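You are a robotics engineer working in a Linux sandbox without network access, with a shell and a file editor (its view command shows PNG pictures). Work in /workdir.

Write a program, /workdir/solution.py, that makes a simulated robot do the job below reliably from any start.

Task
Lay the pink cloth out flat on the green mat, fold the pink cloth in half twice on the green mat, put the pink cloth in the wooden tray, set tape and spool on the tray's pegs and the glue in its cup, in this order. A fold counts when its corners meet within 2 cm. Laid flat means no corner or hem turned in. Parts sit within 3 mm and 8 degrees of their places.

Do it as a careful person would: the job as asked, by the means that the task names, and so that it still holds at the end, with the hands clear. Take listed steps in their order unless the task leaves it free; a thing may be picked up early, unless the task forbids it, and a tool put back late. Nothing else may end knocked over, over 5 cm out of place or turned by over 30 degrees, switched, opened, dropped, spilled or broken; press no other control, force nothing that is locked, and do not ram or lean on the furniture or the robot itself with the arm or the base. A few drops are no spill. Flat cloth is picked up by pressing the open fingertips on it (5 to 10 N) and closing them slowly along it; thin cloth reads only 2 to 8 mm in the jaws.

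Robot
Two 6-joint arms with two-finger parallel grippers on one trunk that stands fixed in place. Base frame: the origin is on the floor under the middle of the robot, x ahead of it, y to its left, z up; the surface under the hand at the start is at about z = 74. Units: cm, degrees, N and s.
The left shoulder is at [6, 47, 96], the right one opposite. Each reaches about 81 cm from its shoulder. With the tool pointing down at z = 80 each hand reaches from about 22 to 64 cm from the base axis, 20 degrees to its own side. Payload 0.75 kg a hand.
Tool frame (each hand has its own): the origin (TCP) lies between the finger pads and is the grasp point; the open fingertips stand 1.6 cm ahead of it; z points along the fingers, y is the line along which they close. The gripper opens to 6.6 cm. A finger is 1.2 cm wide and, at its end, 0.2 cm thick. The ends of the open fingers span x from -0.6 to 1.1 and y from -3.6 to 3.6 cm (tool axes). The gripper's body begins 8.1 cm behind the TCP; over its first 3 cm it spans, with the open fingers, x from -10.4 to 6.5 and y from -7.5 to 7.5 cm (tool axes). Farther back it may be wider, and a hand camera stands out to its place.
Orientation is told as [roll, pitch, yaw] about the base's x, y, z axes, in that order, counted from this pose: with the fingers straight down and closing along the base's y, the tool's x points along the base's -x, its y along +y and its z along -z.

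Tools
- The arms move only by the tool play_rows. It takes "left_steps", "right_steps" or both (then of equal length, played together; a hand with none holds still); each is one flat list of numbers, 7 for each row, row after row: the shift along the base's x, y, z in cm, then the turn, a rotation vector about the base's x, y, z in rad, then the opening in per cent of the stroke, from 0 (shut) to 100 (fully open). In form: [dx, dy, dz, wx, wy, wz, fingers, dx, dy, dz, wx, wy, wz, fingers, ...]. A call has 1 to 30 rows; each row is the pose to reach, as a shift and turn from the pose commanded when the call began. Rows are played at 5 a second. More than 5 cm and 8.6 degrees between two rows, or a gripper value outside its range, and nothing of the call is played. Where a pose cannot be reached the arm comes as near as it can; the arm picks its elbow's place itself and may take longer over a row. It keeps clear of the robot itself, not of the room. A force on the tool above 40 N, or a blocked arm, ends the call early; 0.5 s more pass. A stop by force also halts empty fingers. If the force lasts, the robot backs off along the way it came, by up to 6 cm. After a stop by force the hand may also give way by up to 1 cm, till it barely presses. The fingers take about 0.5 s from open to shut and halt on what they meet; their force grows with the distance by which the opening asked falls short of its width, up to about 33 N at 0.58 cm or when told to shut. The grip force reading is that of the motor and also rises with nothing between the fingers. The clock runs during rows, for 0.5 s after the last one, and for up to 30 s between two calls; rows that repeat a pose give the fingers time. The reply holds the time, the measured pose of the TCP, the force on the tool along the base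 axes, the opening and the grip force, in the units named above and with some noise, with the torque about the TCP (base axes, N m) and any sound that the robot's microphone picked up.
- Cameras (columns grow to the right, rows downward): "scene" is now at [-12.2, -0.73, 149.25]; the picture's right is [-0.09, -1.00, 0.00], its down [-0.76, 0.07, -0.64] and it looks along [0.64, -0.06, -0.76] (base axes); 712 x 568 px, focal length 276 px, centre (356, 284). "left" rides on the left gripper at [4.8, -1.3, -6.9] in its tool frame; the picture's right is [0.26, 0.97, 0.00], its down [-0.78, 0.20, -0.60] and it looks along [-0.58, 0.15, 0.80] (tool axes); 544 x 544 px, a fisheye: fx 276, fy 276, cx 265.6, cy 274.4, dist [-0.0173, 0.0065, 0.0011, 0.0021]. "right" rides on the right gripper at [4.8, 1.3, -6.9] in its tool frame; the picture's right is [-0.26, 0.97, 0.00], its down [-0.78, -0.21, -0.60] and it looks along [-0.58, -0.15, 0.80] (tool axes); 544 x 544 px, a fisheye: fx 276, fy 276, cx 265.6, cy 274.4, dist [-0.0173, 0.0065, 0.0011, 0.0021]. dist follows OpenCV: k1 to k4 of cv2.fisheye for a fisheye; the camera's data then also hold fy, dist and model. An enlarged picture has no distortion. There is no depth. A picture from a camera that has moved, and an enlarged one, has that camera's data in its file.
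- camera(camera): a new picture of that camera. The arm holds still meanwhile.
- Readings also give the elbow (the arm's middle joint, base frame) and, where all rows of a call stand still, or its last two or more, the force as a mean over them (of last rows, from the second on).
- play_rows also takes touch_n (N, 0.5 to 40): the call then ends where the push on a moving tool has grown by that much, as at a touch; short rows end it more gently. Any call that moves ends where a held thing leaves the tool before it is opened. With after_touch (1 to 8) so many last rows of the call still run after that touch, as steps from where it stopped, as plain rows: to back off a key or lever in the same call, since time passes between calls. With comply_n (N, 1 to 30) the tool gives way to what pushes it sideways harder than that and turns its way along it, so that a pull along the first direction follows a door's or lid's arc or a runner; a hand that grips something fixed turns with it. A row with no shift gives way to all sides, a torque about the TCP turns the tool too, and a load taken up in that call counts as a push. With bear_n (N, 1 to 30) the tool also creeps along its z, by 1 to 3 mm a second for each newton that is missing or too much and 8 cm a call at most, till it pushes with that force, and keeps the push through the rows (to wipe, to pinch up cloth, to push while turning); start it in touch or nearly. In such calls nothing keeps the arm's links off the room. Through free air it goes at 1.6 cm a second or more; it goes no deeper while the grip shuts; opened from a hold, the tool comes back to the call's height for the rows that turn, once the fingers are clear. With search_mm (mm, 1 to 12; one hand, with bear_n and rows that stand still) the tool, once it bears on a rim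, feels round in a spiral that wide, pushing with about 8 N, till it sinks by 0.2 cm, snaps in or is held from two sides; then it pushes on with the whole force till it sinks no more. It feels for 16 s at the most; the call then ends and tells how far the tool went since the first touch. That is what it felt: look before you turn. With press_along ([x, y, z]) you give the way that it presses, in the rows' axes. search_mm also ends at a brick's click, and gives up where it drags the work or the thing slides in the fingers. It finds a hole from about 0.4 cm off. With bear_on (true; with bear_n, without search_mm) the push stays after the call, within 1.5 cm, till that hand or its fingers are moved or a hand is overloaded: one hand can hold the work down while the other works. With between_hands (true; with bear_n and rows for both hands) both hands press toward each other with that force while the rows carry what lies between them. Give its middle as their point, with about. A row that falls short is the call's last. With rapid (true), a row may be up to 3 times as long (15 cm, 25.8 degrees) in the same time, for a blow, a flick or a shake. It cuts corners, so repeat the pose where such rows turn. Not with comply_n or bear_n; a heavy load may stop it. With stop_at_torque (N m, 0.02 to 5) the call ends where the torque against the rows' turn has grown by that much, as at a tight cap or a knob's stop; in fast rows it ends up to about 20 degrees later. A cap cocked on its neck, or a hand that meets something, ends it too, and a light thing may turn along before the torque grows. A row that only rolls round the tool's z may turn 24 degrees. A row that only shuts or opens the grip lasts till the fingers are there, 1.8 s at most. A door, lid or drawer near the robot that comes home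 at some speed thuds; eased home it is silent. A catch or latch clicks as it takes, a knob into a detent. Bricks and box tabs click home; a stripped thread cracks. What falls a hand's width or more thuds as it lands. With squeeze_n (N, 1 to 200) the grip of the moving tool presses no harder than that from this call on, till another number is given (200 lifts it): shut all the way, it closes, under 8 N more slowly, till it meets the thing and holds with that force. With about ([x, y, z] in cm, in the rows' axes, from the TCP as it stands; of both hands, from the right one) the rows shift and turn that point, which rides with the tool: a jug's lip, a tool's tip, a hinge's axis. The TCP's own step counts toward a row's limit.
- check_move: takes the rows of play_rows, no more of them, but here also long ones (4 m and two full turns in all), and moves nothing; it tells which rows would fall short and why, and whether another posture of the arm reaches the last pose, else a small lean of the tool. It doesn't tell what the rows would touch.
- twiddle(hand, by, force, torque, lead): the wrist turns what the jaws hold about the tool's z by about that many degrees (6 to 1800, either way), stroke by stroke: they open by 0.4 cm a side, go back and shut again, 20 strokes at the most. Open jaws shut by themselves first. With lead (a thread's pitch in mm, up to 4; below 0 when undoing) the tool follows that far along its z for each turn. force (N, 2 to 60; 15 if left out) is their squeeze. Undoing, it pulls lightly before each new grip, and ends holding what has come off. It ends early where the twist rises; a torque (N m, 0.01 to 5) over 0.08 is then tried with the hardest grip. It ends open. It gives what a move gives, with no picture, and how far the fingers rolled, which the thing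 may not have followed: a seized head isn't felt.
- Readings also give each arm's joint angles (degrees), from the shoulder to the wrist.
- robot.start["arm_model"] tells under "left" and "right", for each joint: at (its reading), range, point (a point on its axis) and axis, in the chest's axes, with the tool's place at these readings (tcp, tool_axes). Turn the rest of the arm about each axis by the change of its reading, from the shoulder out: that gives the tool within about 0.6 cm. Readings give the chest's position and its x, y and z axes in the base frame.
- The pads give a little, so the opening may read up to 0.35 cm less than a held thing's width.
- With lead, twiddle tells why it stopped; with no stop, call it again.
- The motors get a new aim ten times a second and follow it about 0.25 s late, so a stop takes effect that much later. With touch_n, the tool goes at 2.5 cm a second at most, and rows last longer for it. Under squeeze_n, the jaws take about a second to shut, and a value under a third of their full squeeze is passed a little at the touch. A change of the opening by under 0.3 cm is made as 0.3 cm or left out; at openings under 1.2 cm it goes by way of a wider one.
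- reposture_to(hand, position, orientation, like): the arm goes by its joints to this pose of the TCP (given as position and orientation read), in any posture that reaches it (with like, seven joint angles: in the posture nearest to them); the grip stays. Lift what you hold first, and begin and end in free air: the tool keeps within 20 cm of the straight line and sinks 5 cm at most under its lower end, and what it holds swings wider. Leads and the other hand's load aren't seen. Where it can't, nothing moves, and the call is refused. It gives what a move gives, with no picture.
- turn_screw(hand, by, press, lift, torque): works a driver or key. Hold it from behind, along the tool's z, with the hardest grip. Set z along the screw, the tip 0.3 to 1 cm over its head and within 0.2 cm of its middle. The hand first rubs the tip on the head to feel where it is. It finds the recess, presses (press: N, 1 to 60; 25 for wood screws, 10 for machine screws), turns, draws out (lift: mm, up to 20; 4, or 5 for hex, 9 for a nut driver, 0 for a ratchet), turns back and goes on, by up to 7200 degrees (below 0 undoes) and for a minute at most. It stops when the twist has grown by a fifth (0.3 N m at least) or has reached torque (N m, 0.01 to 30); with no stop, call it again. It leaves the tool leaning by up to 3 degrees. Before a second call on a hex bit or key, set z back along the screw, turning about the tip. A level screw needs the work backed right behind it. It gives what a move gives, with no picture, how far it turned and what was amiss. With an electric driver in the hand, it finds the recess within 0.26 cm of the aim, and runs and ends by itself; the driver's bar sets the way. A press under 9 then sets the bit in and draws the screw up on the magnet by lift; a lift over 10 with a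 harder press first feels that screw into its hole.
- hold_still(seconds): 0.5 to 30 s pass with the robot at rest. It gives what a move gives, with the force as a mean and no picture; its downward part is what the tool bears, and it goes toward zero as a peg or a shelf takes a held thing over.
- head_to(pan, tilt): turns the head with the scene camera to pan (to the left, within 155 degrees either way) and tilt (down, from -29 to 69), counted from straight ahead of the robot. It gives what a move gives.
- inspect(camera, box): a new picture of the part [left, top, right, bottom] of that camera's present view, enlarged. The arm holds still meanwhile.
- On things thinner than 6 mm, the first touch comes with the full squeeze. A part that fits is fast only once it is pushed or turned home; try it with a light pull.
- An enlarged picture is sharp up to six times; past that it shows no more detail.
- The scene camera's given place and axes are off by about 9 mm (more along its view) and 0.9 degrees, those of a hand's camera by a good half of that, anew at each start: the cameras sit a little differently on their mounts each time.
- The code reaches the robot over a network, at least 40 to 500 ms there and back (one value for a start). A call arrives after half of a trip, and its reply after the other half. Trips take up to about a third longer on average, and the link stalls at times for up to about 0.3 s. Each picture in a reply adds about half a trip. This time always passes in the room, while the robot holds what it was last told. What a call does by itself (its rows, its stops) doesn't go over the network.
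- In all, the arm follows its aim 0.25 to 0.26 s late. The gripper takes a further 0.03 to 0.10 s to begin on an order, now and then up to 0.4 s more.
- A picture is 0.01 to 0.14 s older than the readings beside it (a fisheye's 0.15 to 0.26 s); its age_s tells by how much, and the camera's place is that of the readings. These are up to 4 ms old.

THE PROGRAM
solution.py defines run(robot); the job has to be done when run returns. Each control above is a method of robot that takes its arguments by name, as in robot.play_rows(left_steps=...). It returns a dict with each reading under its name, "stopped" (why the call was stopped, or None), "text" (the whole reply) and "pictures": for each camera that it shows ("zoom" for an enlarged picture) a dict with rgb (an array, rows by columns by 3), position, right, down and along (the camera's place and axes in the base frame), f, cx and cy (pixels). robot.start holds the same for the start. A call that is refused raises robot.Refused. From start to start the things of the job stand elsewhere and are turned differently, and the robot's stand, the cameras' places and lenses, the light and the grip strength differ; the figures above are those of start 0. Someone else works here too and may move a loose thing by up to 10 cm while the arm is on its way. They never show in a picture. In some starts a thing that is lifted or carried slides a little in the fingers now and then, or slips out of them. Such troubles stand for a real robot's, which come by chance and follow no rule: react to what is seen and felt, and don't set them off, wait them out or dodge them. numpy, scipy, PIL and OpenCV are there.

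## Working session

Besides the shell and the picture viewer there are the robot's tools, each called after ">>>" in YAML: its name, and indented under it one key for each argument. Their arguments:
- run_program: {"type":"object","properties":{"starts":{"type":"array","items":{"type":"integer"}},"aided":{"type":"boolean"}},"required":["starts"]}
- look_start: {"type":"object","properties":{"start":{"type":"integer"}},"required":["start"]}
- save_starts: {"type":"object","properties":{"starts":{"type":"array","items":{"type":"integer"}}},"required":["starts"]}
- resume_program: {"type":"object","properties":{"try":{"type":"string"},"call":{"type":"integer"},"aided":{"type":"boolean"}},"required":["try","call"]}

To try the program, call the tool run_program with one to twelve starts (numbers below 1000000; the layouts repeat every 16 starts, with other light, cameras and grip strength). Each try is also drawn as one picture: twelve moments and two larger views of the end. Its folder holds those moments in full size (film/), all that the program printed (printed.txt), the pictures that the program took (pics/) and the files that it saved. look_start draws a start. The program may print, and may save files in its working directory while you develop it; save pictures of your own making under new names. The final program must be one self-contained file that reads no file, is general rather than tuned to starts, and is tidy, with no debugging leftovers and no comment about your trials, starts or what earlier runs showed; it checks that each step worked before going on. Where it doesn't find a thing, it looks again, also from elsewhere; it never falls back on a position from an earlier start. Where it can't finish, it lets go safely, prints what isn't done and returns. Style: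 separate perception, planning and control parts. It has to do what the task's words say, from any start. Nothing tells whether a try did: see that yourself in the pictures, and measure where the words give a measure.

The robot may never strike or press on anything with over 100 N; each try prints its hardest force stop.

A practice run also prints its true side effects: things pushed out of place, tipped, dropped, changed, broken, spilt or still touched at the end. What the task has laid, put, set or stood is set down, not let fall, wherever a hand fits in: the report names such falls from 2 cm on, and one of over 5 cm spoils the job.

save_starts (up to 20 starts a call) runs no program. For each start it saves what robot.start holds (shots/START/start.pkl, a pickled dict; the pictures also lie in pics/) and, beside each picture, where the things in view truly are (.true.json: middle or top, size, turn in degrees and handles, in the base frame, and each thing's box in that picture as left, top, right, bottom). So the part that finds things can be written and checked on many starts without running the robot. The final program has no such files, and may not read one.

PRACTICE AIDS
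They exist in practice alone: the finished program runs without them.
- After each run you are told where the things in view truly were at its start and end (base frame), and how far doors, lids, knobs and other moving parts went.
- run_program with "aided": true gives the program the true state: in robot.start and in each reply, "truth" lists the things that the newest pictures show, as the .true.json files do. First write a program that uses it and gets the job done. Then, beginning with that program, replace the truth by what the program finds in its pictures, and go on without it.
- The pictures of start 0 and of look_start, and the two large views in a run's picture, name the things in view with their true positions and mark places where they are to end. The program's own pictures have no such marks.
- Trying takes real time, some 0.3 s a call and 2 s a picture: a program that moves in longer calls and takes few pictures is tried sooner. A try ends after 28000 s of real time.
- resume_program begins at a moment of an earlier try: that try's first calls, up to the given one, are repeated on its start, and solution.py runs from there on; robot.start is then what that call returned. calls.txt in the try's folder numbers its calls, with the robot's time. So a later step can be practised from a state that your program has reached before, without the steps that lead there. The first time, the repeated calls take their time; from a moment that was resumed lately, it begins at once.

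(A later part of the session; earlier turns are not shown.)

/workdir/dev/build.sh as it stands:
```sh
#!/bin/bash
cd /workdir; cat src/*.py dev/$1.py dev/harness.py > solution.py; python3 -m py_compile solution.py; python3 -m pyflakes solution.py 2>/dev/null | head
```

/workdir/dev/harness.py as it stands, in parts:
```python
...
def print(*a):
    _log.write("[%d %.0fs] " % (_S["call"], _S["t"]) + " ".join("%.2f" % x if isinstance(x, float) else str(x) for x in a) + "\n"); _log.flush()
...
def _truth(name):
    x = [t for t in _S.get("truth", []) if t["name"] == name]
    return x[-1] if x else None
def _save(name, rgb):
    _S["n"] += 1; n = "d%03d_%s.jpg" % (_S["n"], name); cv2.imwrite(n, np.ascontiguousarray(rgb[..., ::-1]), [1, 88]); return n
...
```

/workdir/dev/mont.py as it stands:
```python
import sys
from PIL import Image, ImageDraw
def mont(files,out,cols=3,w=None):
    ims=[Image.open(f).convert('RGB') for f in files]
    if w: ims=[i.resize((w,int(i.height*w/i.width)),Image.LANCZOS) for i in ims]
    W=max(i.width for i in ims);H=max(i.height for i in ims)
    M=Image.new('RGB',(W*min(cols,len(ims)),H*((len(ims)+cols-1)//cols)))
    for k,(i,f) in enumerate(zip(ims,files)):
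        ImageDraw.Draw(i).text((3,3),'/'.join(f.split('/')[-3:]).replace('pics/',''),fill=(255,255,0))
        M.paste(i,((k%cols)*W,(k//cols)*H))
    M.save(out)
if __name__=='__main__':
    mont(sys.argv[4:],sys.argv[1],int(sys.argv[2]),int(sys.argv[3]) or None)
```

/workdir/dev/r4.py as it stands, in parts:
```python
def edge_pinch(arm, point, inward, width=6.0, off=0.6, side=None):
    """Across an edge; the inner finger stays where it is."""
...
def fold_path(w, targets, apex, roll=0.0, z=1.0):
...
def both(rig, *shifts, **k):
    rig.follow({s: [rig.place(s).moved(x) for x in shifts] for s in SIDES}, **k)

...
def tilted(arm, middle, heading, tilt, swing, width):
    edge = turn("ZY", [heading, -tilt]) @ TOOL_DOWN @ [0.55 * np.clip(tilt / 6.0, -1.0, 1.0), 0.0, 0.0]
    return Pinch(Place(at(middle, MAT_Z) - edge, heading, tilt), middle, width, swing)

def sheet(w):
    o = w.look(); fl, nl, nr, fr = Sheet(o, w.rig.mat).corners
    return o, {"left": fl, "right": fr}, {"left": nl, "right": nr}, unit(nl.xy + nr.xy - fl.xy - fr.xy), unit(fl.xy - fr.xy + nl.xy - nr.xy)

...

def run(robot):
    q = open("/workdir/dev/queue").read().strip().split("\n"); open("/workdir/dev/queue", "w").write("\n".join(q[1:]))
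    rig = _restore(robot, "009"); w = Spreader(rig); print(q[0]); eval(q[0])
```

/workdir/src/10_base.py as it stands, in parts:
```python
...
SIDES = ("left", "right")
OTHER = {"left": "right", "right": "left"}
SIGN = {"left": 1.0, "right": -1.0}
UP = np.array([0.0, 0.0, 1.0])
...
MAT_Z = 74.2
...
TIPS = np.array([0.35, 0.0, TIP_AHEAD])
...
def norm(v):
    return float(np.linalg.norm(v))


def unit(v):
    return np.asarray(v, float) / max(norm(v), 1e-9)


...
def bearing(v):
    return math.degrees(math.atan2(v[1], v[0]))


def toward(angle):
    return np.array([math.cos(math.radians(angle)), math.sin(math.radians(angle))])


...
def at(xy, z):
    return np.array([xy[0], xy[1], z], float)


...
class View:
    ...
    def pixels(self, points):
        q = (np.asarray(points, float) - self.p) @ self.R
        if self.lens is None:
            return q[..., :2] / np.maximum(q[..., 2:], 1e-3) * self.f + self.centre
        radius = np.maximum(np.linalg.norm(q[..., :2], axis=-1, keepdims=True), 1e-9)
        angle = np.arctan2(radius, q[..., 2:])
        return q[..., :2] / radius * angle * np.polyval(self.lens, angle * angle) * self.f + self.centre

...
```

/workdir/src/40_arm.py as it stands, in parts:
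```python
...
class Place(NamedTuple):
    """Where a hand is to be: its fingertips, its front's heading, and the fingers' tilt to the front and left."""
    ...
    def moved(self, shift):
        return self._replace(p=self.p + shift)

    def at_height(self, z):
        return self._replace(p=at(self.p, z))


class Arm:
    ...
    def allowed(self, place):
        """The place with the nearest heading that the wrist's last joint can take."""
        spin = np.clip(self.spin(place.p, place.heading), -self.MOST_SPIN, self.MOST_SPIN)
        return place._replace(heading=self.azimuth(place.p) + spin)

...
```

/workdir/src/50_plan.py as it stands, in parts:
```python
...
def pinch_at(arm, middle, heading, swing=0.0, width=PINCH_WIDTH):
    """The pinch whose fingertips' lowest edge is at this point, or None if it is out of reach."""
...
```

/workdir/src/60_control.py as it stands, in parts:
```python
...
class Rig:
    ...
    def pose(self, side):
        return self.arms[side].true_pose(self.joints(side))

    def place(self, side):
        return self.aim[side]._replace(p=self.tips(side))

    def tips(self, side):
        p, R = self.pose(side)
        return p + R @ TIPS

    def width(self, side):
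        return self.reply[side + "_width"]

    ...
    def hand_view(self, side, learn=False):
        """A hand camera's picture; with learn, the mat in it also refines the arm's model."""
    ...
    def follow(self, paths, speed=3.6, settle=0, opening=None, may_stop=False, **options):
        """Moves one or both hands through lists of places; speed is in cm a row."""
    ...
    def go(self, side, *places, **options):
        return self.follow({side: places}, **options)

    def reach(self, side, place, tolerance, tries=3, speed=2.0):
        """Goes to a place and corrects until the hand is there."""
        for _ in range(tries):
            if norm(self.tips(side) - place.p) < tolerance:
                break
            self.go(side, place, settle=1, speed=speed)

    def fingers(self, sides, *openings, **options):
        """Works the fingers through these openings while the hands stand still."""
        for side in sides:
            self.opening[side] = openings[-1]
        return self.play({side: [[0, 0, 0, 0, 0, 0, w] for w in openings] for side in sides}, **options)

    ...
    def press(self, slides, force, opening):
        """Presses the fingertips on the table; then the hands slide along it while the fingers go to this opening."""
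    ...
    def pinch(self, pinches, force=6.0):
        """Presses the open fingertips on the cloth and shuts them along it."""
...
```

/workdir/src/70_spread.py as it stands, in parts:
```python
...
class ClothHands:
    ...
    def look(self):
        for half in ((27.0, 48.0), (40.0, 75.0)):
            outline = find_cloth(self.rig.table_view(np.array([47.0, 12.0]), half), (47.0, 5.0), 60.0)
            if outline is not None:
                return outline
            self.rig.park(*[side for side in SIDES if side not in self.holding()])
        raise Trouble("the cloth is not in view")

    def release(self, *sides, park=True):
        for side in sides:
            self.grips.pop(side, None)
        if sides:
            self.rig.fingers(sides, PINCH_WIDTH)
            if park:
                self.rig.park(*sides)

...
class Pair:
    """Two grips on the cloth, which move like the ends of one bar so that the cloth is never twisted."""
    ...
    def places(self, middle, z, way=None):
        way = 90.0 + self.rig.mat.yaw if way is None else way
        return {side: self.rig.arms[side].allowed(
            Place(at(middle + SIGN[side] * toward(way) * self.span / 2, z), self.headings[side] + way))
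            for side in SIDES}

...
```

View /workdir/start0/pics/000_left.png

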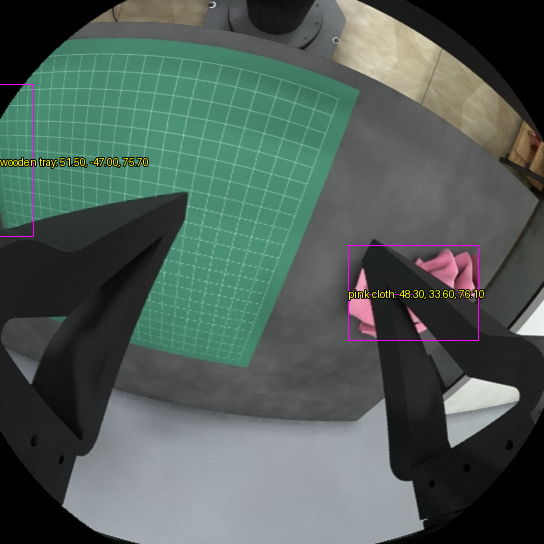

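```bash
cd /workdir; python3 - <<'E'
s=open('dev/r4.py').read()
s=s.replace("def run(robot):",'''def hv(rig, side, name="hv"):
    v = rig.hand_view(side); p, R = rig.pose(side); u = v.pixels(p + R @ TIPS).round().astype(int)
    _save(name + side[0], v.rgb[max(u[1] - 170, 0):u[1] + 130, max(u[0] - 170, 0):u[0] + 170])

def study(w, width=6.0, inset=1.8):
    rig = w.rig; o, far, near, down, left = sheet(w)
    pins = {s: pinch_at(rig.arms[s], near[s].xy - SIGN[s] * left * inset - down * (width / 2 - 0.6), bearing(-SIGN[s] * left), 0, width) for s in SIDES}
    rig.follow({s: [p.place.moved(8 * UP), p.place.moved(0.6 * UP)] for s, p in pins.items()}, opening=width, settle=2)
    for op in (width, 4.0, 2.0, 0.0):
        rig.press({s: np.zeros(2) for s in SIDES}, 6.0, op)
        for s in SIDES: hv(rig, s)
    both(rig, 4 * UP, speed=1.5); print([rig.width(s) for s in SIDES])
    for s in SIDES: hv(rig, s)
    both(rig, -3.3 * UP, speed=1.5); rig.fingers(SIDES, 6.0, 6.0)
    for s in SIDES: hv(rig, s)
    w.release(*SIDES); w.look()

def run(robot):''')
open('dev/r4.py','w').write(s)
E
printf 'study(w)\n' > dev/queue; dev/build.sh r4
```

```text
(no output)
```

>>> resume_program:
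  try: "009_start7"
  call: 59
  aided: true

```text
start 7: the program ran to its end; ended at 201 s after 25 calls; force stops 0; side effects: none; picture: runs/018_start7/film.png
truly, at the start (base frame, cm): pink cloth middle [47.5, 32.1, 76.5], its own corners [[36.7, 33.5, 74.3], [43.6, 27.7, 74.1], [43.6, 23.8, 74.6], [50.9, 37.3, 74.1]], 20% lying open; green mat top [49.0, -10.0, 74.2], turned -90.0 degrees; wooden tray top [56.0, -47.0, 74.5], turned -90.0 degrees; narrow green tape roll middle [29.9, -39.7, 74.8], turned -175.0 degrees; copper wire spool middle [30.6, -46.9, 76.0], turned 172.0 degrees; small white glue bottle middle [30.0, -54.9, 78.7], turned -167.0 degrees; wooden tray middle [51.5, -47.0, 75.7], turned -90.0 degrees
truly, at the end (base frame, cm): pink cloth middle [41.1, -6.1, 74.4], its own corners [[58.2, 11.9, 74.5], [55.9, -21.7, 74.3], [26.9, -23.5, 74.5], [25.3, 10.2, 74.2]], 91% lying open; green mat top [49.0, -10.0, 74.2], turned -90.0 degrees; wooden tray top [56.0, -47.0, 74.5], turned -90.0 degrees; narrow green tape roll middle [29.9, -39.7, 74.8], turned -175.0 degrees; copper wire spool middle [30.6, -46.9, 76.0], turned 172.0 degrees; small white glue bottle middle [30.0, -54.9, 78.7], turned -167.0 degrees; wooden tray middle [51.5, -47.0, 75.7], turned -90.0 degrees
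```

```bash
cd /workdir; cat runs/018_start7/log.txt; python3 dev/mont.py /tmp/m.png 6 330 runs/018_start7/d*hvl.jpg runs/018_start7/d*hvr.jpg
```

```text
[1 163s] study(w)
[2 163s]   look d001_scene.jpg cover 0.97 [[62.1, 11.6, 74.7], [60.3, -21.9, 74.3], [27.6, -23.8, 74.7], [26.6, 10.9, 74.3]] 0.96
[16 192s] [0.18, 0.23]
[25 201s]   look d014_scene.jpg cover 0.91 [[58.2, 11.9, 74.5], [55.9, -21.7, 74.3], [26.9, -23.5, 74.5], [25.3, 10.2, 74.2]] 0.91
[25 201s] real time 101
```

View /tmp/m.png

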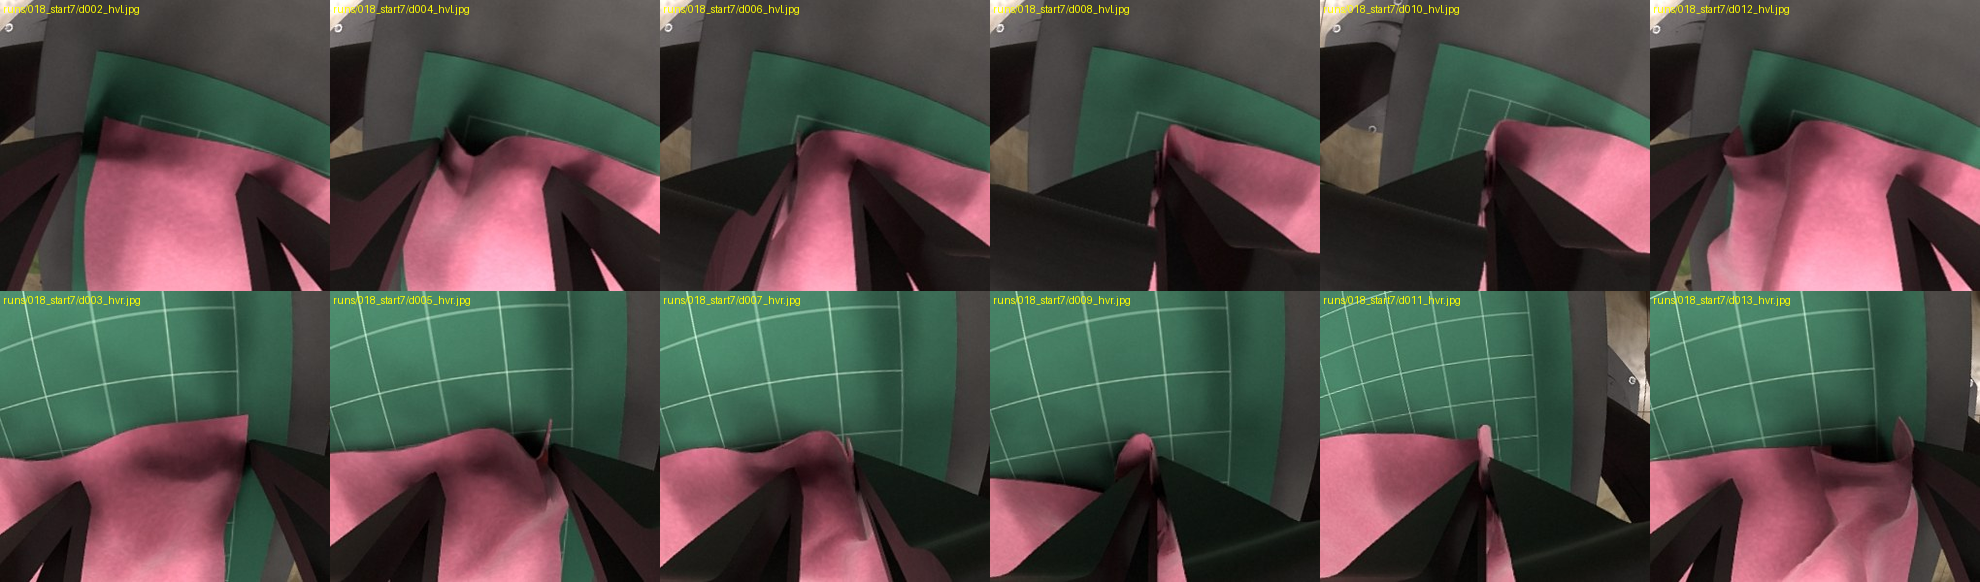

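```bash
cd /workdir; python3 - <<'E'
s=open('dev/r4.py').read()
s=s.replace("def run(robot):",'''def gaps():
    c = np.array(_truth("pink cloth")["own_corners"])
    print("   GAPS", {"%d%d" % (i, j): round(norm(c[i] - c[j]), 1) for i in range(4) for j in range(i) if norm(c[i] - c[j]) < 12})

def mid1(w, inset=1.6, end=47.0, roll=30.0, drag=6.0):
    rig = w.rig; o, far, near, down, left = sheet(w)
    pins = {s: pinch_at(rig.arms[s], (near[s].xy + far[s].xy) / 2 - SIGN[s] * left * inset, bearing(-SIGN[s] * left), 0, 6.0) for s in SIDES}
    rig.follow({s: [p.place.moved(8 * UP)] for s, p in pins.items()}, opening=6.0)
    rig.pinch(pins); w.grips.update(pins)
    o, far, near, down, left = sheet(w)
    print("halves", [(round((near[s].xy - rig.tips(s)[:2]) @ down, 1), round((rig.tips(s)[:2] - far[s].xy) @ down, 1)) for s in SIDES])
    both(rig, 3 * UP, speed=1.5); print([rig.width(s) for s in SIDES])
    pair = Pair(rig, o); y = pair.middle[1]; x0 = end - 14.5 - drag
    pair.follow(pair.places(pair.middle, MAT_Z + 18.0), pair.places(np.array([x0, y]), MAT_Z + 17.5), settle=3, speed=2.5)
    w.look()
    low = pair.places(np.array([end, y]), MAT_Z + 1.0)
    low = {s: p._replace(roll=-SIGN[s] * roll) for s, p in low.items()}
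    pair.follow({s: p.moved([-7, 0, 2.5]) for s, p in low.items()}, low, speed=2.0, settle=1)
    w.look(); gaps()
    rig.fingers(SIDES, 2.5); both(rig, np.array([3.0, 0, 2.5]), np.array([4.0, 0, 8]), speed=1.5)
    rig.follow({s: [rig.place(s)._replace(roll=0.0)] for s in SIDES})
    w.release(*SIDES); w.look(); gaps()

def mid2(w, drag=6.0, roll=30.0, force=8.0, shift=0.0):
    rig = w.rig; o, far, near, down, left = sheet(w); s = "right"
    c = sum(x[k].xy for x in (far, near) for k in SIDES) / 4 + down * shift
    pin = pinch_at(rig.arms[s], c, bearing(-down), 0, 6.0)
    rig.go(s, pin.place.moved(8 * UP), opening=6.0); rig.pinch({s: pin}, force); w.grips[s] = pin
    w.look()
    rig.go(s, rig.place(s).moved(3 * UP), speed=1.5); print(rig.width(s))
    p = rig.place(s); rig.go(s, p.at_height(MAT_Z + 19.0), p.at_height(MAT_Z + 19.0).moved([0, 8, 0]), settle=3, speed=2.5); w.look()
    low = p.at_height(MAT_Z + 1.0).moved([0, 8 - 14.5 - drag, 0])._replace(roll=roll)
    rig.go(s, low.moved([0, 7, 2.5]), low, speed=2.0, settle=1); w.look(); gaps()
    rig.fingers([s], 2.5); rig.go(s, rig.place(s).moved([0, -3, 2.5]), rig.place(s).moved([0, -4, 8]), speed=1.5)
    rig.go(s, rig.place(s)._replace(roll=0.0)); w.release(s); w.look(); gaps()

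def run(robot):''')
open('dev/r4.py','w').write(s)
E
printf 'mid1(w), mid2(w)\n' > dev/queue; dev/build.sh r4; python3 - <<'E'
import numpy as np
from scipy.spatial.transform import Rotation as R
T=np.diag([-1.,1,-1])
for h,r in((-90,-30),(90,30),(0,30)):
    print(h,r,(R.from_euler("ZYX",[h,0,r],degrees=True).as_matrix()@T)[:,2].round(2))
E
```

```text
-90 -30 [-0.5  -0.   -0.87]
90 30 [-0.5   0.   -0.87]
0 30 [ 0.    0.5  -0.87]
```

>>> resume_program:
  try: "009_start7"
  call: 59
  aided: true

```text
start 7: the program ran to its end; ended at 232 s after 33 calls; force stops 0; side effects: none; picture: runs/019_start7/film.png
truly, at the start (base frame, cm): pink cloth middle [47.5, 32.1, 76.5], its own corners [[36.7, 33.5, 74.3], [43.6, 27.7, 74.1], [43.6, 23.8, 74.6], [50.9, 37.3, 74.1]], 20% lying open; green mat top [49.0, -10.0, 74.2], turned -90.0 degrees; wooden tray top [56.0, -47.0, 74.5], turned -90.0 degrees; narrow green tape roll middle [29.9, -39.7, 74.8], turned -175.0 degrees; copper wire spool middle [30.6, -46.9, 76.0], turned 172.0 degrees; small white glue bottle middle [30.0, -54.9, 78.7], turned -167.0 degrees; wooden tray middle [51.5, -47.0, 75.7], turned -90.0 degrees
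truly, at the end (base frame, cm): pink cloth middle [41.0, -10.9, 75.7], its own corners [[40.0, 4.8, 74.3], [43.1, -10.9, 75.7], [31.9, -10.4, 74.3], [31.4, -5.6, 74.3]], 27% lying open; green mat top [49.0, -10.0, 74.2], turned -90.0 degrees; wooden tray top [56.0, -47.0, 74.5], turned -90.0 degrees; narrow green tape roll middle [29.9, -39.7, 74.8], turned -175.0 degrees; copper wire spool middle [30.6, -46.9, 76.0], turned 172.0 degrees; small white glue bottle middle [30.0, -54.9, 78.7], turned -167.0 degrees; wooden tray middle [51.5, -47.0, 75.7], turned -90.0 degrees
```

```bash
cd /workdir; cat runs/019_start7/log.txt; python3 dev/mont.py /tmp/m.png 5 380 runs/019_start7/d*.jpg
```

```text
[1 163s] mid1(w), mid2(w)
[2 163s]   look d001_scene.jpg cover 0.97 [[62.1, 11.6, 74.7], [60.3, -21.9, 74.3], [27.6, -23.8, 74.7], [26.6, 10.9, 74.3]] 0.96
[5 182s]   pinch left [43.9 11.1] head -89 tilt 0 swing 0 err [-0.4  0.1  0.1] roll 0.5 w 0.23 F [1.4, -0.3, 10.0]
[5 182s]   pinch right [ 44.2 -19.9] head 91 tilt 0 swing 0 err [-0.4 -0.1 -0.1] roll -0.2 w 0.21 F [-0.4, -0.1, 8.9]
[6 182s]   look d002_scene.jpg cover 0.69 [[59.9, 11.6, 74.4], [57.7, -22.1, 74.3], [29.0, -24.1, 74.4], [28.5, 11.1, 74.3]] 0.87
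[6 182s] halves [(np.float64(15.4), np.float64(16.3)), (np.float64(14.5), np.float64(15.8))]
[7 184s] [0.23, 0.21]
[9 188s]   look d003_scene.jpg cover 0.35 [[26.3, 11.5, 76.1], [26.1, -22.1, 77.8], [25.4, -23.7, 76.5], [25.6, 11.2, 76.3]] 0.11
[11 192s]   look d004_scene.jpg cover 0.51 [[31.1, 11.4, 74.3], [32.0, -23.8, 75.3], [31.5, -24.2, 75.5], [31.2, 11.0, 74.4]] 0.50
[11 192s]    GAPS {'21': 0.7, '30': 0.4}
[17 202s]   look d005_scene.jpg cover 0.49 [[31.1, 11.5, 74.3], [32.0, -23.7, 75.3], [31.5, -24.2, 75.5], [31.1, 11.1, 74.4]] 0.51
[17 202s]    GAPS {'21': 0.7, '30': 0.4}
[18 202s]   look d006_scene.jpg cover 0.50 [[31.1, 11.5, 74.3], [32.0, -23.7, 75.3], [31.5, -24.2, 75.5], [31.1, 11.1, 74.4]] 0.51
[21 213s]   pinch right [39.8 -4.6] head 1 tilt 0 swing 0 err [ 0.1 -0.7 -0.1] roll 0.7 w 0.21 F [-2.1, -4.4, 9.9]
[22 213s]   look d007_scene.jpg cover 0.40 [[31.7, 10.6, 74.3], [32.4, -22.6, 75.5], [31.7, -22.4, 75.6], [31.9, 9.0, 74.6]] 0.47
[23 215s] 0.18
[25 218s]   look d008_scene.jpg cover 0.23 [[35.9, 4.8, 74.3], [43.8, -9.0, 76.0], [34.5, 0.6, 77.4], [34.6, 3.0, 76.2]] 0.15
[27 222s]   look d009_scene.jpg cover 0.28 [[40.0, 4.8, 74.3], [43.1, -10.8, 75.8], [31.9, -10.5, 74.3], [31.4, -5.7, 74.3]] 0.27
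[27 222s]    GAPS {'21': 11.3, '32': 4.8}
[33 232s]   look d010_scene.jpg cover 0.28 [[40.0, 4.8, 74.3], [43.1, -10.9, 75.7], [31.9, -10.4, 74.3], [31.4, -5.6, 74.3]] 0.27
[33 232s]    GAPS {'21': 11.3, '32': 4.8}
[33 232s] real time 168
```

View /tmp/m.png

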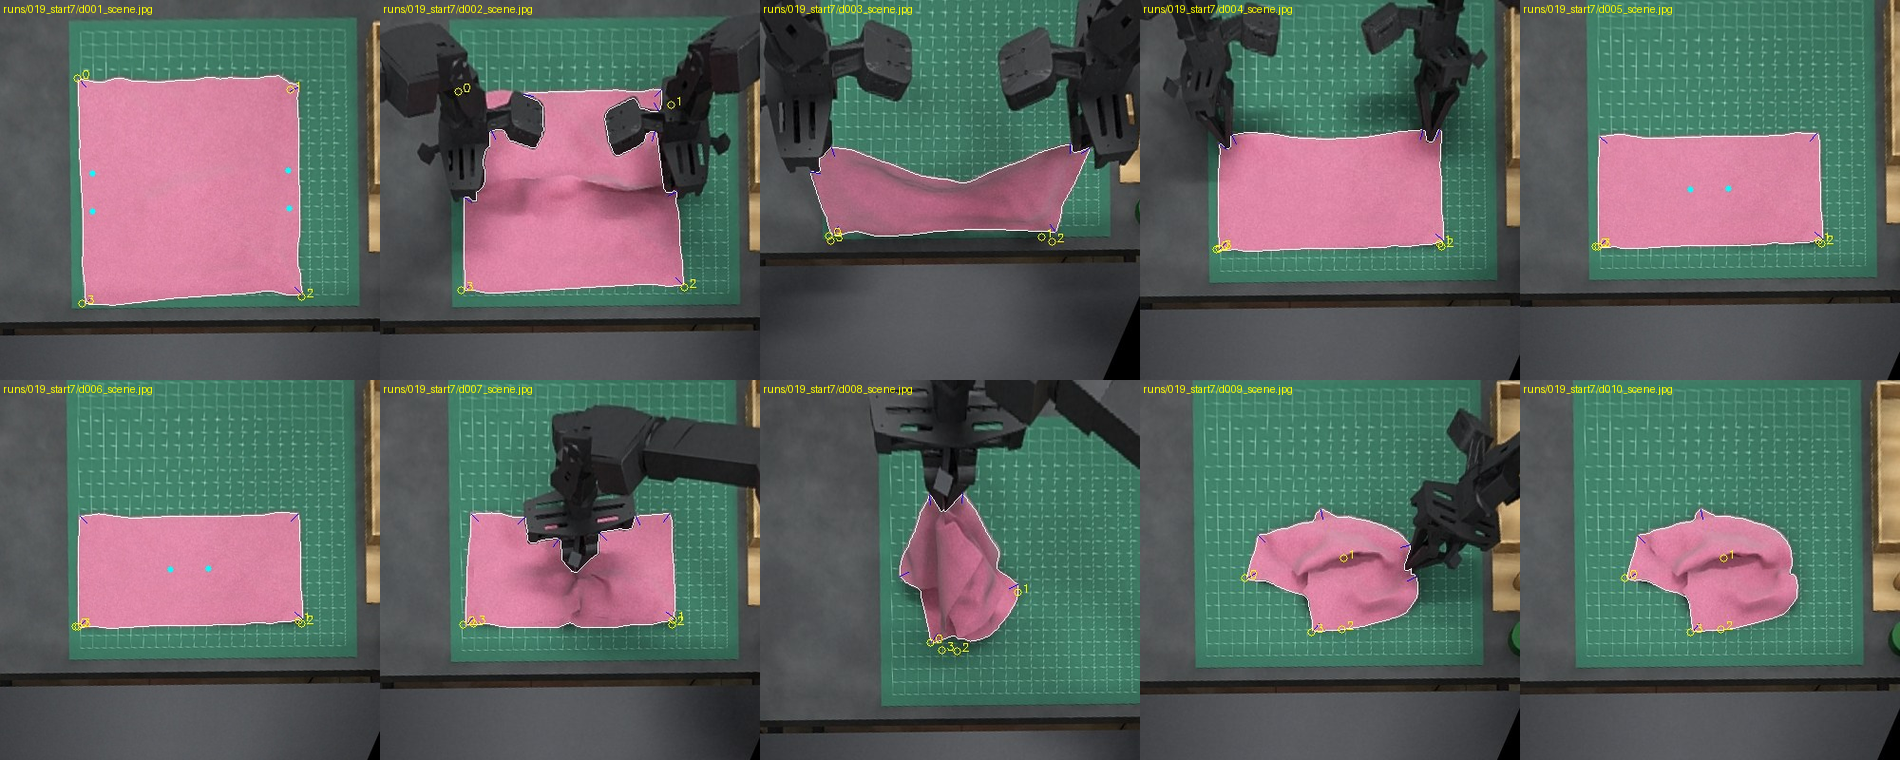

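```bash
cd /workdir; sed -n '55,85p' runs/019_start7/calls.txt | cut -c1-110; python3 - <<'E'
s=open('dev/r4.py').read()
s=s.replace("def run(robot):",'''def bar(rig):
    l, r = (rig.tips(s)[:2] for s in SIDES); way0 = bearing(l - r); span = norm(l - r); aims = dict(rig.aim)
    def places(middle, z, way, span=span, roll=0.0):
        return {s: rig.arms[s].allowed(Place(at(np.asarray(middle) + SIGN[s] * toward(way) * span / 2, z), aims[s].heading + way - way0, aims[s].tilt,
                  roll * np.sign(toward(aims[s].heading + 90 - way0) @ toward(90)))) for s in SIDES}
    return places, (l + r) / 2, way0

def go2(rig, *steps, **k):
    rig.follow({s: [x[s] for x in steps] for s in SIDES}, **k)

def mid2b(w, head=180.0, tilt=-15.0, force=8.0, inset=(1.8, 1.8), way=120.0, end=(46.0, -4.0), drag=6.0, roll=25.0):
    rig = w.rig; o, far, near, down, left = sheet(w)
    a, b = ((x["left"].xy + x["right"].xy) / 2 for x in (near, far)); h = bearing(left) - 90
    pins = {"left": tilted(rig.arms["left"], a - down * inset[0], h + head, tilt, 0, 6.0), "right": pinch_at(rig.arms["right"], b + down * inset[1], h, 0, 6.0)}
    go2(rig, {s: p.place.moved(np.array([0, SIGN[s] * 12, 12])) for s, p in pins.items()}, {s: p.place.moved(7 * UP) for s, p in pins.items()}, opening=6.0)
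    rig.pinch(pins, force); w.grips.update(pins); w.look()
    both(rig, 3 * UP, speed=1.5); print([rig.width(s) for s in SIDES])
    places, m, way0 = bar(rig); fwd = toward(way - 90); end = np.array(end); start = end - fwd * (14.5 + drag)
    go2(rig, places(m, MAT_Z + 18, way0), places((m + start) / 2, MAT_Z + 19, (way0 % 360 + way) / 2), places(start, MAT_Z + 17.5, way), settle=3, speed=2.5); w.look()
    go2(rig, places(end - 7 * fwd, MAT_Z + 3.5, way, roll=roll), places(end, MAT_Z + 1.0, way, roll=roll), speed=2.0, settle=1); w.look(); gaps()
    rig.fingers(SIDES, 2.5); both(rig, at(3 * fwd, 2.5), at(4 * fwd, 8), speed=1.5)
    go2(rig, {s: rig.place(s).moved(np.array([0, SIGN[s] * 10, 3]))._replace(roll=0.0) for s in SIDES})
    w.release(*SIDES); w.look(); gaps()

def run(robot):''')
open('dev/r4.py','w').write(s)
E
printf 'mid2b(w)\n' > dev/queue; dev/build.sh r4
```

```text
55 151.7 s play_rows
56 156.7 s play_rows
57 157.6 s play_rows
58 161.3 s play_rows
59 161.5 s inspect
60 162.8 s hold_still
61 162.9 s inspect
62 166.8 s play_rows
63 168.7 s play_rows
64 181.8 s play_rows
65 181.9 s inspect
66 183.7 s play_rows
67 187.8 s play_rows
68 187.9 s inspect
69 192.2 s play_rows
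70 192.4 s inspect
71 193.9 s play_rows
72 196.2 s play_rows
73 197.7 s play_rows
74 198.8 s play_rows
75 202.5 s play_rows
76 202.6 s inspect
77 203.2 s inspect
78 206.8 s play_rows
79 208.8 s play_rows
80 212.7 s play_rows
81 212.9 s inspect
82 214.6 s play_rows
83 218.0 s play_rows
84 218.2 s inspect
85 222.5 s play_rows
```

>>> resume_program:
  try: "019_start7"
  call: 76
  aided: true

```text
start 7: the program ran to its end; ended at 240 s after 12 calls; force stops 0; side effects: kit cloth is still touched; picture: runs/020_start7/film.png
truly, at the start (base frame, cm): pink cloth middle [47.5, 32.1, 76.5], its own corners [[36.7, 33.5, 74.3], [43.6, 27.7, 74.1], [43.6, 23.8, 74.6], [50.9, 37.3, 74.1]], 20% lying open; green mat top [49.0, -10.0, 74.2], turned -90.0 degrees; wooden tray top [56.0, -47.0, 74.5], turned -90.0 degrees; narrow green tape roll middle [29.9, -39.7, 74.8], turned -175.0 degrees; copper wire spool middle [30.6, -46.9, 76.0], turned 172.0 degrees; small white glue bottle middle [30.0, -54.9, 78.7], turned -167.0 degrees; wooden tray middle [51.5, -47.0, 75.7], turned -90.0 degrees
truly, at the end (base frame, cm): pink cloth middle [39.1, -10.6, 76.4], its own corners [[39.3, -6.5, 74.3], [35.3, -13.4, 74.6], [33.8, -5.3, 78.5], [32.7, -3.0, 74.3]], 16% lying open; green mat top [49.0, -10.0, 74.2], turned -90.0 degrees; wooden tray top [56.0, -47.0, 74.5], turned -90.0 degrees; narrow green tape roll middle [29.9, -39.7, 74.8], turned -175.0 degrees; copper wire spool middle [30.6, -46.9, 76.0], turned 172.0 degrees; small white glue bottle middle [30.0, -54.9, 78.7], turned -167.0 degrees; wooden tray middle [51.5, -47.0, 75.7], turned -90.0 degrees
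EXC solution.py", line 787, in follow
    raise Trouble(stopped)
<run_path>.Trouble: stopped in row 27 (left hand): the arm was blocked (hand on the other arm); the commanded pose is now the measured one
```

```bash
cd /workdir; cat runs/020_start7/log.txt; python3 dev/mont.py /tmp/m.png 5 380 runs/020_start7/d*.jpg
```

```text
[1 204s] mid2b(w)
[2 204s]   look d001_scene.jpg cover 0.49 [[31.1, 11.5, 74.3], [32.0, -23.7, 75.3], [31.5, -24.2, 75.5], [31.1, 11.1, 74.4]] 0.51
[6 219s]   pinch left [33.2 -4.7] head 181 tilt -15 swing 0 err [0.3 0.2 0.1] roll 0.9 w 1.09 F [-2.4, 7.4, 10.8]
[6 219s]   pinch right [46.5 -4.5] head 1 tilt 0 swing 0 err [-0.   0.5 -0.1] roll 1.4 w 0.34 F [-2.7, -5.2, 10.3]
[7 219s]   look d002_scene.jpg cover 0.13 [[29.7, 8.3, 74.3], [33.1, -21.9, 75.3], [32.7, -22.3, 75.5], [29.8, 7.7, 74.4]] 0.44
[8 222s] [1.07, 0.16]
[10 227s]   look d003_scene.jpg cover 0.11 [[34.8, -9.3, 74.3], [32.0, -15.4, 74.8], [21.5, -8.2, 76.9], [21.6, -7.8, 79.8]] 0.13
[12 240s]    STOP stopped in row 27 (left hand): the arm was blocked (hand on the other arm); the commanded pose is now the measured one
[12 240s] Traceback (most recent call last):
  File "solution.py", line 1442, in run
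    try: _run(_Robot(robot))
         ~~~~^^^^^^^^^^^^^^^
  File "solution.py", line 1353, in run
    rig = _restore(robot, "009"); w = Spreader(rig); print(q[0]); eval(q[0])
                                                                  ~~~~^^^^^^
  File "<string>", line 1, in <module>
  File "solution.py", line 1346, in mid2b
    go2(rig, places(end - 7 * fwd, MAT_Z + 3.5, way, roll=roll), places(end, MAT_Z + 1.0, way, roll=roll), speed=2.0, settle=1); w.look(); gaps()
    ~~~^^^^^^^^^^^^^^^^^^^^^^^^^^^^^^^^^^^^^^^^^^^^^^^^^^^^^^^^^^^^^^^^^^^^^^^^^^^^^^^^^^^^^^^^^^^^^^^^^^^^^^^^^^^^^^^^^^^^^^^^
  File "solution.py", line 1335, in go2
    rig.follow({s: [x[s] for x in steps] for s in SIDES}, **k)
    ~~~~~~~~~~^^^^^^^^^^^^^^^^^^^^^^^^^^^^^^^^^^^^^^^^^^^^^^^^
  File "solution.py", line 787, in follow
    raise Trouble(stopped)
<run_path>.Trouble: stopped in row 27 (left hand): the arm was blocked (hand on the other arm); the commanded pose is now the measured one

[12 240s] real time 169
```

View /tmp/m.png

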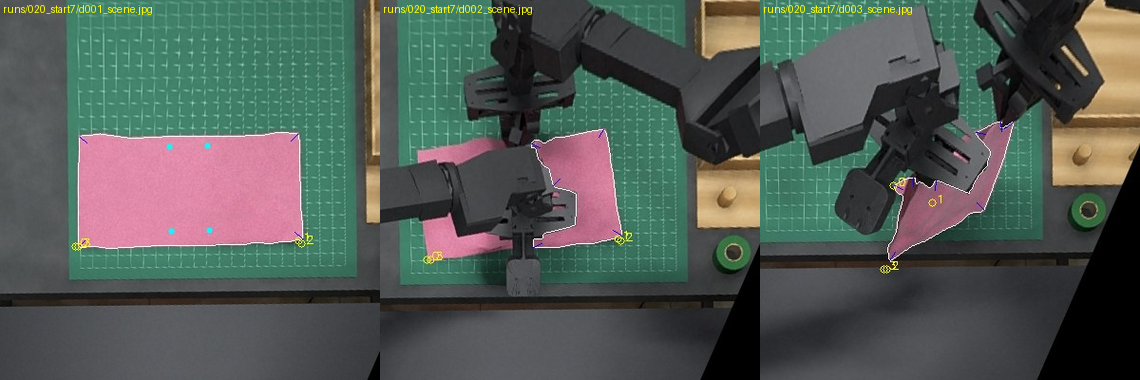

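```bash
cd /workdir; python3 - <<'E'
s=open('dev/r4.py').read()
s=s.replace("def run(robot):",'''def xpin(arm, point, inward, depth, off=0.8):
    return edge_pinch(arm, point, inward, depth + off, off)

def flip2(w, depth=5.4, force=8.0, s="right", apex=10.0, roll=0.0, z=1.5, shift=0.0, pics=False):
    rig = w.rig; o, far, near, down, left = sheet(w)
    a, b = ((far[k].xy + near[k].xy) / 2 + down * shift for k in (s, OTHER[s])); way = unit(b - a)
    p = xpin(rig.arms[s], a, way, depth)
    rig.go(s, p.place.moved(8 * UP), opening=p.width); rig.pinch({s: p}, force); w.grips[s] = p
    rig.go(s, rig.place(s).moved(at(way, 2.5)), speed=1.5); print("width", rig.width(s))
    if pics: hv(rig, s)
    fold_path(w, {s: (b - way * depth, p.place.heading)}, apex, roll, z=z); print("width", rig.width(s))
    w.look(); gaps()
    if pics: hv(rig, s)
    rig.fingers([s], 4.0)
    if pics: hv(rig, s)
    rig.go(s, rig.place(s).moved(at(way * 2.0, 0.3)), rig.place(s).moved(at(way * 5.0, 1.0)), speed=1.0)
    if pics: hv(rig, s)
    rig.go(s, rig.place(s).moved(5 * UP)._replace(roll=0.0)); w.release(s); w.look(); gaps()

def run(robot):''')
open('dev/r4.py','w').write(s)
E
printf 'flip2(w,5.4,pics=True)\nflip2(w,4.0,pics=True)\nflip2(w,3.0,pics=True)\n' > dev/queue; dev/build.sh r4
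```

```text
(no output)
```

>>> resume_program:
  try: "019_start7"
  call: 76
  aided: true

```text
start 7: the program ran to its end; ended at 232 s after 18 calls; force stops 0; side effects: none; picture: runs/021_start7/film.png
truly, at the start (base frame, cm): pink cloth middle [47.5, 32.1, 76.5], its own corners [[36.7, 33.5, 74.3], [43.6, 27.7, 74.1], [43.6, 23.8, 74.6], [50.9, 37.3, 74.1]], 20% lying open; green mat top [49.0, -10.0, 74.2], turned -90.0 degrees; wooden tray top [56.0, -47.0, 74.5], turned -90.0 degrees; narrow green tape roll middle [29.9, -39.7, 74.8], turned -175.0 degrees; copper wire spool middle [30.6, -46.9, 76.0], turned 172.0 degrees; small white glue bottle middle [30.0, -54.9, 78.7], turned -167.0 degrees; wooden tray middle [51.5, -47.0, 75.7], turned -90.0 degrees
truly, at the end (base frame, cm): pink cloth middle [40.1, 3.2, 74.8], its own corners [[31.0, 11.0, 74.3], [35.8, 8.3, 75.3], [35.0, 13.3, 74.3], [31.1, 10.6, 74.4]], 26% lying open; green mat top [49.0, -10.0, 74.2], turned -90.0 degrees; wooden tray top [56.0, -47.0, 74.5], turned -90.0 degrees; narrow green tape roll middle [29.9, -39.7, 74.8], turned -175.0 degrees; copper wire spool middle [30.6, -46.9, 76.0], turned 172.0 degrees; small white glue bottle middle [30.0, -54.9, 78.7], turned -167.0 degrees; wooden tray middle [51.5, -47.0, 75.7], turned -90.0 degrees
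```

>>> resume_program:
  try: "019_start7"
  call: 76
  aided: true

```text
start 7: the program ran to its end; ended at 232 s after 18 calls; force stops 0; side effects: none; picture: runs/022_start7/film.png
truly, at the start (base frame, cm): pink cloth middle [47.5, 32.1, 76.5], its own corners [[36.7, 33.5, 74.3], [43.6, 27.7, 74.1], [43.6, 23.8, 74.6], [50.9, 37.3, 74.1]], 20% lying open; green mat top [49.0, -10.0, 74.2], turned -90.0 degrees; wooden tray top [56.0, -47.0, 74.5], turned -90.0 degrees; narrow green tape roll middle [29.9, -39.7, 74.8], turned -175.0 degrees; copper wire spool middle [30.6, -46.9, 76.0], turned 172.0 degrees; small white glue bottle middle [30.0, -54.9, 78.7], turned -167.0 degrees; wooden tray middle [51.5, -47.0, 75.7], turned -90.0 degrees
truly, at the end (base frame, cm): pink cloth middle [38.9, 0.1, 74.9], its own corners [[31.0, 10.5, 74.3], [31.4, -12.4, 74.8], [33.4, 12.7, 74.3], [31.1, 10.2, 74.4]], 32% lying open; green mat top [49.0, -10.0, 74.2], turned -90.0 degrees; wooden tray top [56.0, -47.0, 74.5], turned -90.0 degrees; narrow green tape roll middle [29.9, -39.7, 74.8], turned -175.0 degrees; copper wire spool middle [30.6, -46.9, 76.0], turned 172.0 degrees; small white glue bottle middle [30.0, -54.9, 78.7], turned -167.0 degrees; wooden tray middle [51.5, -47.0, 75.7], turned -90.0 degrees
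```

>>> resume_program:
  try: "019_start7"
  call: 76
  aided: true

```text
start 7: the program ran to its end; ended at 232 s after 18 calls; force stops 0; side effects: none; picture: runs/023_start7/film.png
truly, at the start (base frame, cm): pink cloth middle [47.5, 32.1, 76.5], its own corners [[36.7, 33.5, 74.3], [43.6, 27.7, 74.1], [43.6, 23.8, 74.6], [50.9, 37.3, 74.1]], 20% lying open; green mat top [49.0, -10.0, 74.2], turned -90.0 degrees; wooden tray top [56.0, -47.0, 74.5], turned -90.0 degrees; narrow green tape roll middle [29.9, -39.7, 74.8], turned -175.0 degrees; copper wire spool middle [30.6, -46.9, 76.0], turned 172.0 degrees; small white glue bottle middle [30.0, -54.9, 78.7], turned -167.0 degrees; wooden tray middle [51.5, -47.0, 75.7], turned -90.0 degrees
truly, at the end (base frame, cm): pink cloth middle [39.0, 0.2, 74.8], its own corners [[31.0, 10.6, 74.3], [31.3, -13.0, 75.1], [39.3, 9.9, 74.6], [31.0, 10.2, 74.4]], 32% lying open; green mat top [49.0, -10.0, 74.2], turned -90.0 degrees; wooden tray top [56.0, -47.0, 74.5], turned -90.0 degrees; narrow green tape roll middle [29.9, -39.7, 74.8], turned -175.0 degrees; copper wire spool middle [30.6, -46.9, 76.0], turned 172.0 degrees; small white glue bottle middle [30.0, -54.9, 78.7], turned -167.0 degrees; wooden tray middle [51.5, -47.0, 75.7], turned -90.0 degrees
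```

```bash
cd /workdir; grep -h -E "flip|pinch|width|GAPS|Err|STOP" runs/02[123]_start7/log.txt; python3 dev/mont.py /tmp/m.png 6 320 runs/02[123]_start7/d00[2-7]*.jpg
```

```text
[1 204s] flip2(w,5.4,pics=True)
[5 214s]   pinch right [ 40.2 -19.6] head 1 tilt 0 swing -90 err [-0.2  2.  -0.1] roll -0.0 w 0.55 F [-3.8, -6.6, 9.7]
[6 215s] width 0.21
[8 220s] width 0.21
[9 220s]    GAPS {'10': 10.8, '20': 6.9, '21': 7.1, '30': 0.4, '31': 10.6, '32': 6.8}
[18 231s]    GAPS {'10': 5.6, '20': 4.6, '21': 5.2, '30': 0.4, '31': 5.3, '32': 4.7}
[1 204s] flip2(w,4.0,pics=True)
[5 214s]   pinch right [ 40.2 -20.3] head 1 tilt 0 swing -90 err [-0.3  1.3 -0.1] roll -0.3 w 0.18 F [-4.0, -6.0, 9.8]
[6 215s] width 0.18
[8 220s] width 0.18
[9 220s]    GAPS {'20': 3.2, '30': 0.3, '32': 3.2}
[18 232s]    GAPS {'20': 3.3, '30': 0.3, '32': 3.4}
[1 204s] flip2(w,3.0,pics=True)
[5 214s]   pinch right [ 40.2 -20.8] head 1 tilt 0 swing -90 err [-0.3  0.9 -0.1] roll -0.3 w 0.23 F [-4.3, -5.8, 10.2]
[6 215s] width 0.18
[8 220s] width 0.18
[9 220s]    GAPS {'20': 8.0, '30': 0.4, '32': 8.0}
[18 232s]    GAPS {'20': 8.3, '30': 0.4, '32': 8.3}
```

View /tmp/m.png

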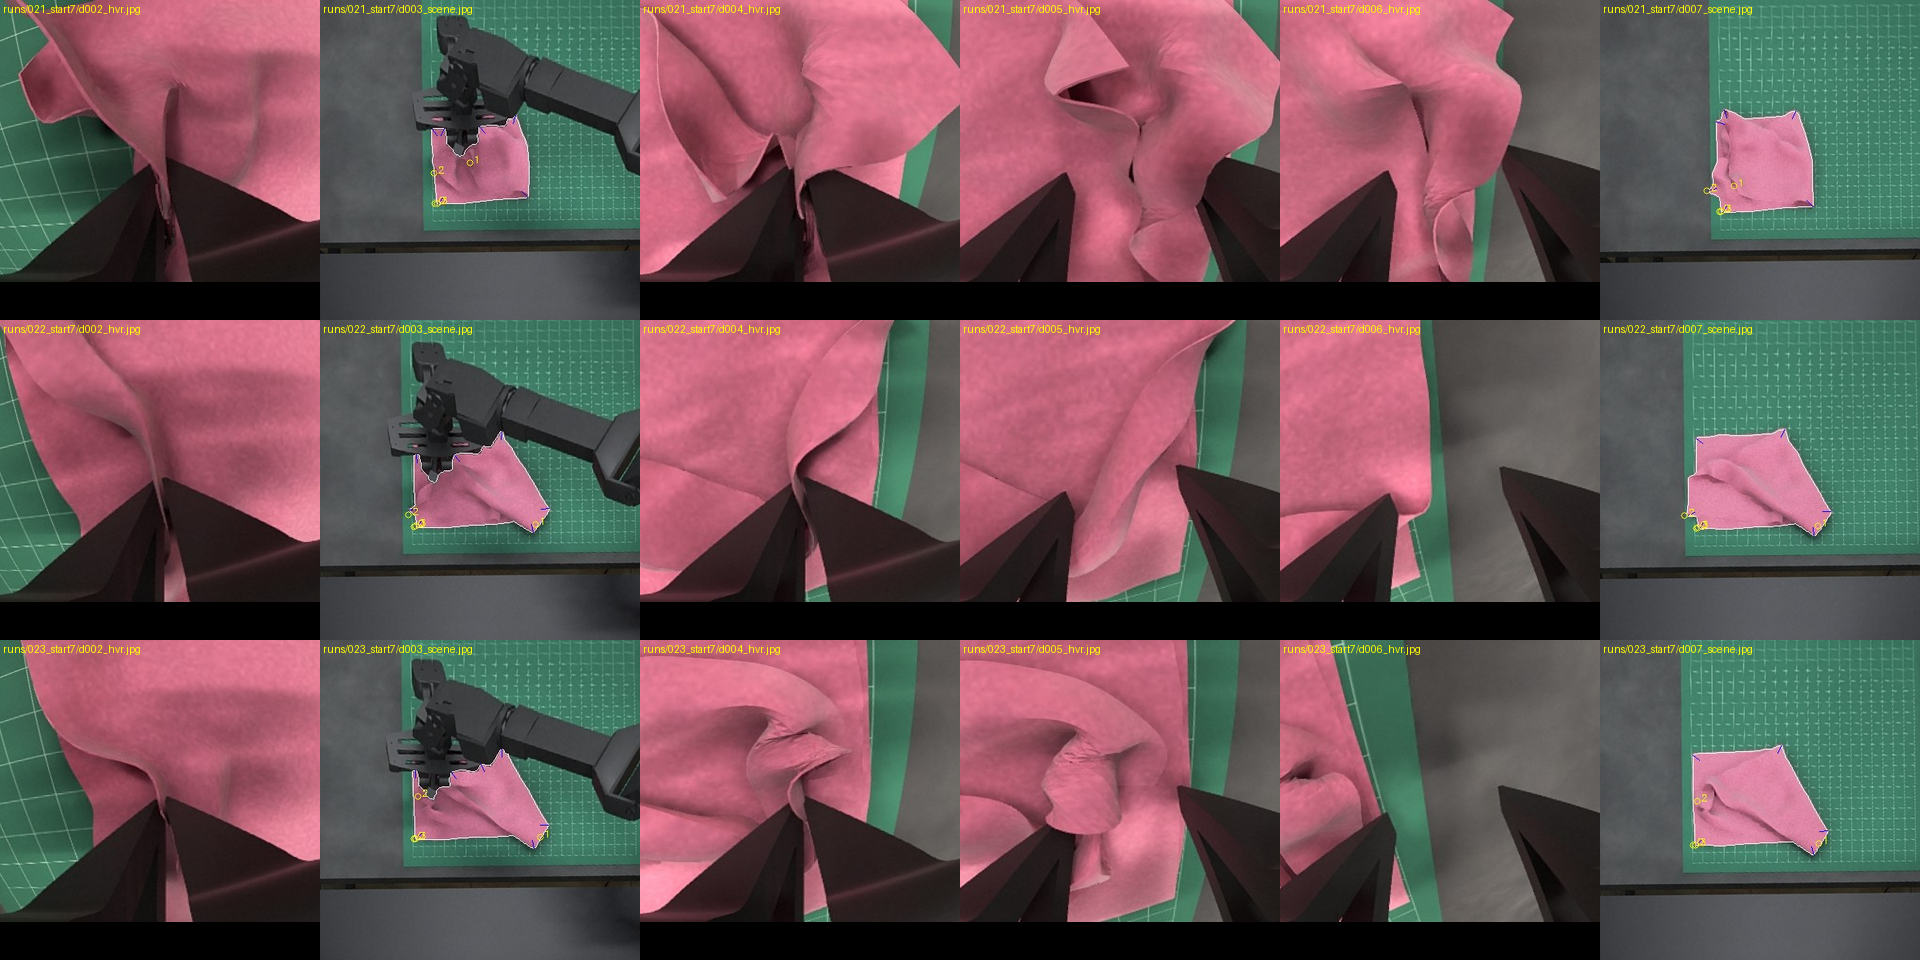

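```bash
cd /workdir; python3 - <<'E'
s=open('dev/r4.py').read()
s=s.replace("def run(robot):",'''def study2(w, inset=1.0, force=8.0, width=6.0, tilt=0.0, s="right", ops=(4.0, 2.0, 1.0, 0.0), **k):
    rig = w.rig; o, far, near, down, left = sheet(w)
    a = (near["left"].xy + near["right"].xy) / 2
    p = tilted(rig.arms[s], a - down * inset, bearing(-down), tilt, 0, width)
    rig.go(s, p.place.moved(8 * UP), p.place.moved(0.7 * UP), opening=width, settle=2); rig.reach(s, p.place.moved(0.7 * UP), 0.2)
    for op in ops:
        rig.press({s: np.zeros(2)}, force, op); hv(rig, s); print(op, rig.width(s), rig.tips(s) - p.place.p)
    rig.go(s, rig.place(s).moved(2 * UP), speed=1.0); hv(rig, s); print("width", rig.width(s))
    rig.go(s, rig.place(s).moved(6 * UP), speed=1.5); hv(rig, s); print("width", rig.width(s))

def run(robot):''')
open('dev/r4.py','w').write(s)
E
printf 'study2(w,1.0,8.0)\nstudy2(w,1.0,18.0)\nstudy2(w,1.0,3.0)\n' > dev/queue; dev/build.sh r4
```

```text
(no output)
```

>>> resume_program:
  try: "019_start7"
  call: 76

```text
start 7: the program ran to its end; ended at 232 s after 18 calls; force stops 0; side effects: kit cloth is still touched; picture: runs/024_start7/film.png
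truly, at the start (base frame, cm): pink cloth middle [47.5, 32.1, 76.5], its own corners [[36.7, 33.5, 74.3], [43.6, 27.7, 74.1], [43.6, 23.8, 74.6], [50.9, 37.3, 74.1]], 20% lying open; green mat top [49.0, -10.0, 74.2], turned -90.0 degrees; wooden tray top [56.0, -47.0, 74.5], turned -90.0 degrees; narrow green tape roll middle [29.9, -39.7, 74.8], turned -175.0 degrees; copper wire spool middle [30.6, -46.9, 76.0], turned 172.0 degrees; small white glue bottle middle [30.0, -54.9, 78.7], turned -167.0 degrees; wooden tray middle [51.5, -47.0, 75.7], turned -90.0 degrees
truly, at the end (base frame, cm): pink cloth middle [38.4, -6.0, 75.4], its own corners [[30.2, 10.6, 74.3], [29.8, -20.9, 75.3], [27.7, -19.0, 74.7], [29.2, 7.0, 74.5]], 45% lying open; green mat top [49.0, -10.0, 74.2], turned -90.0 degrees; wooden tray top [56.0, -47.0, 74.5], turned -90.0 degrees; narrow green tape roll middle [29.9, -39.7, 74.8], turned -175.0 degrees; copper wire spool middle [30.6, -46.9, 76.0], turned 172.0 degrees; small white glue bottle middle [30.0, -54.9, 78.7], turned -167.0 degrees
```

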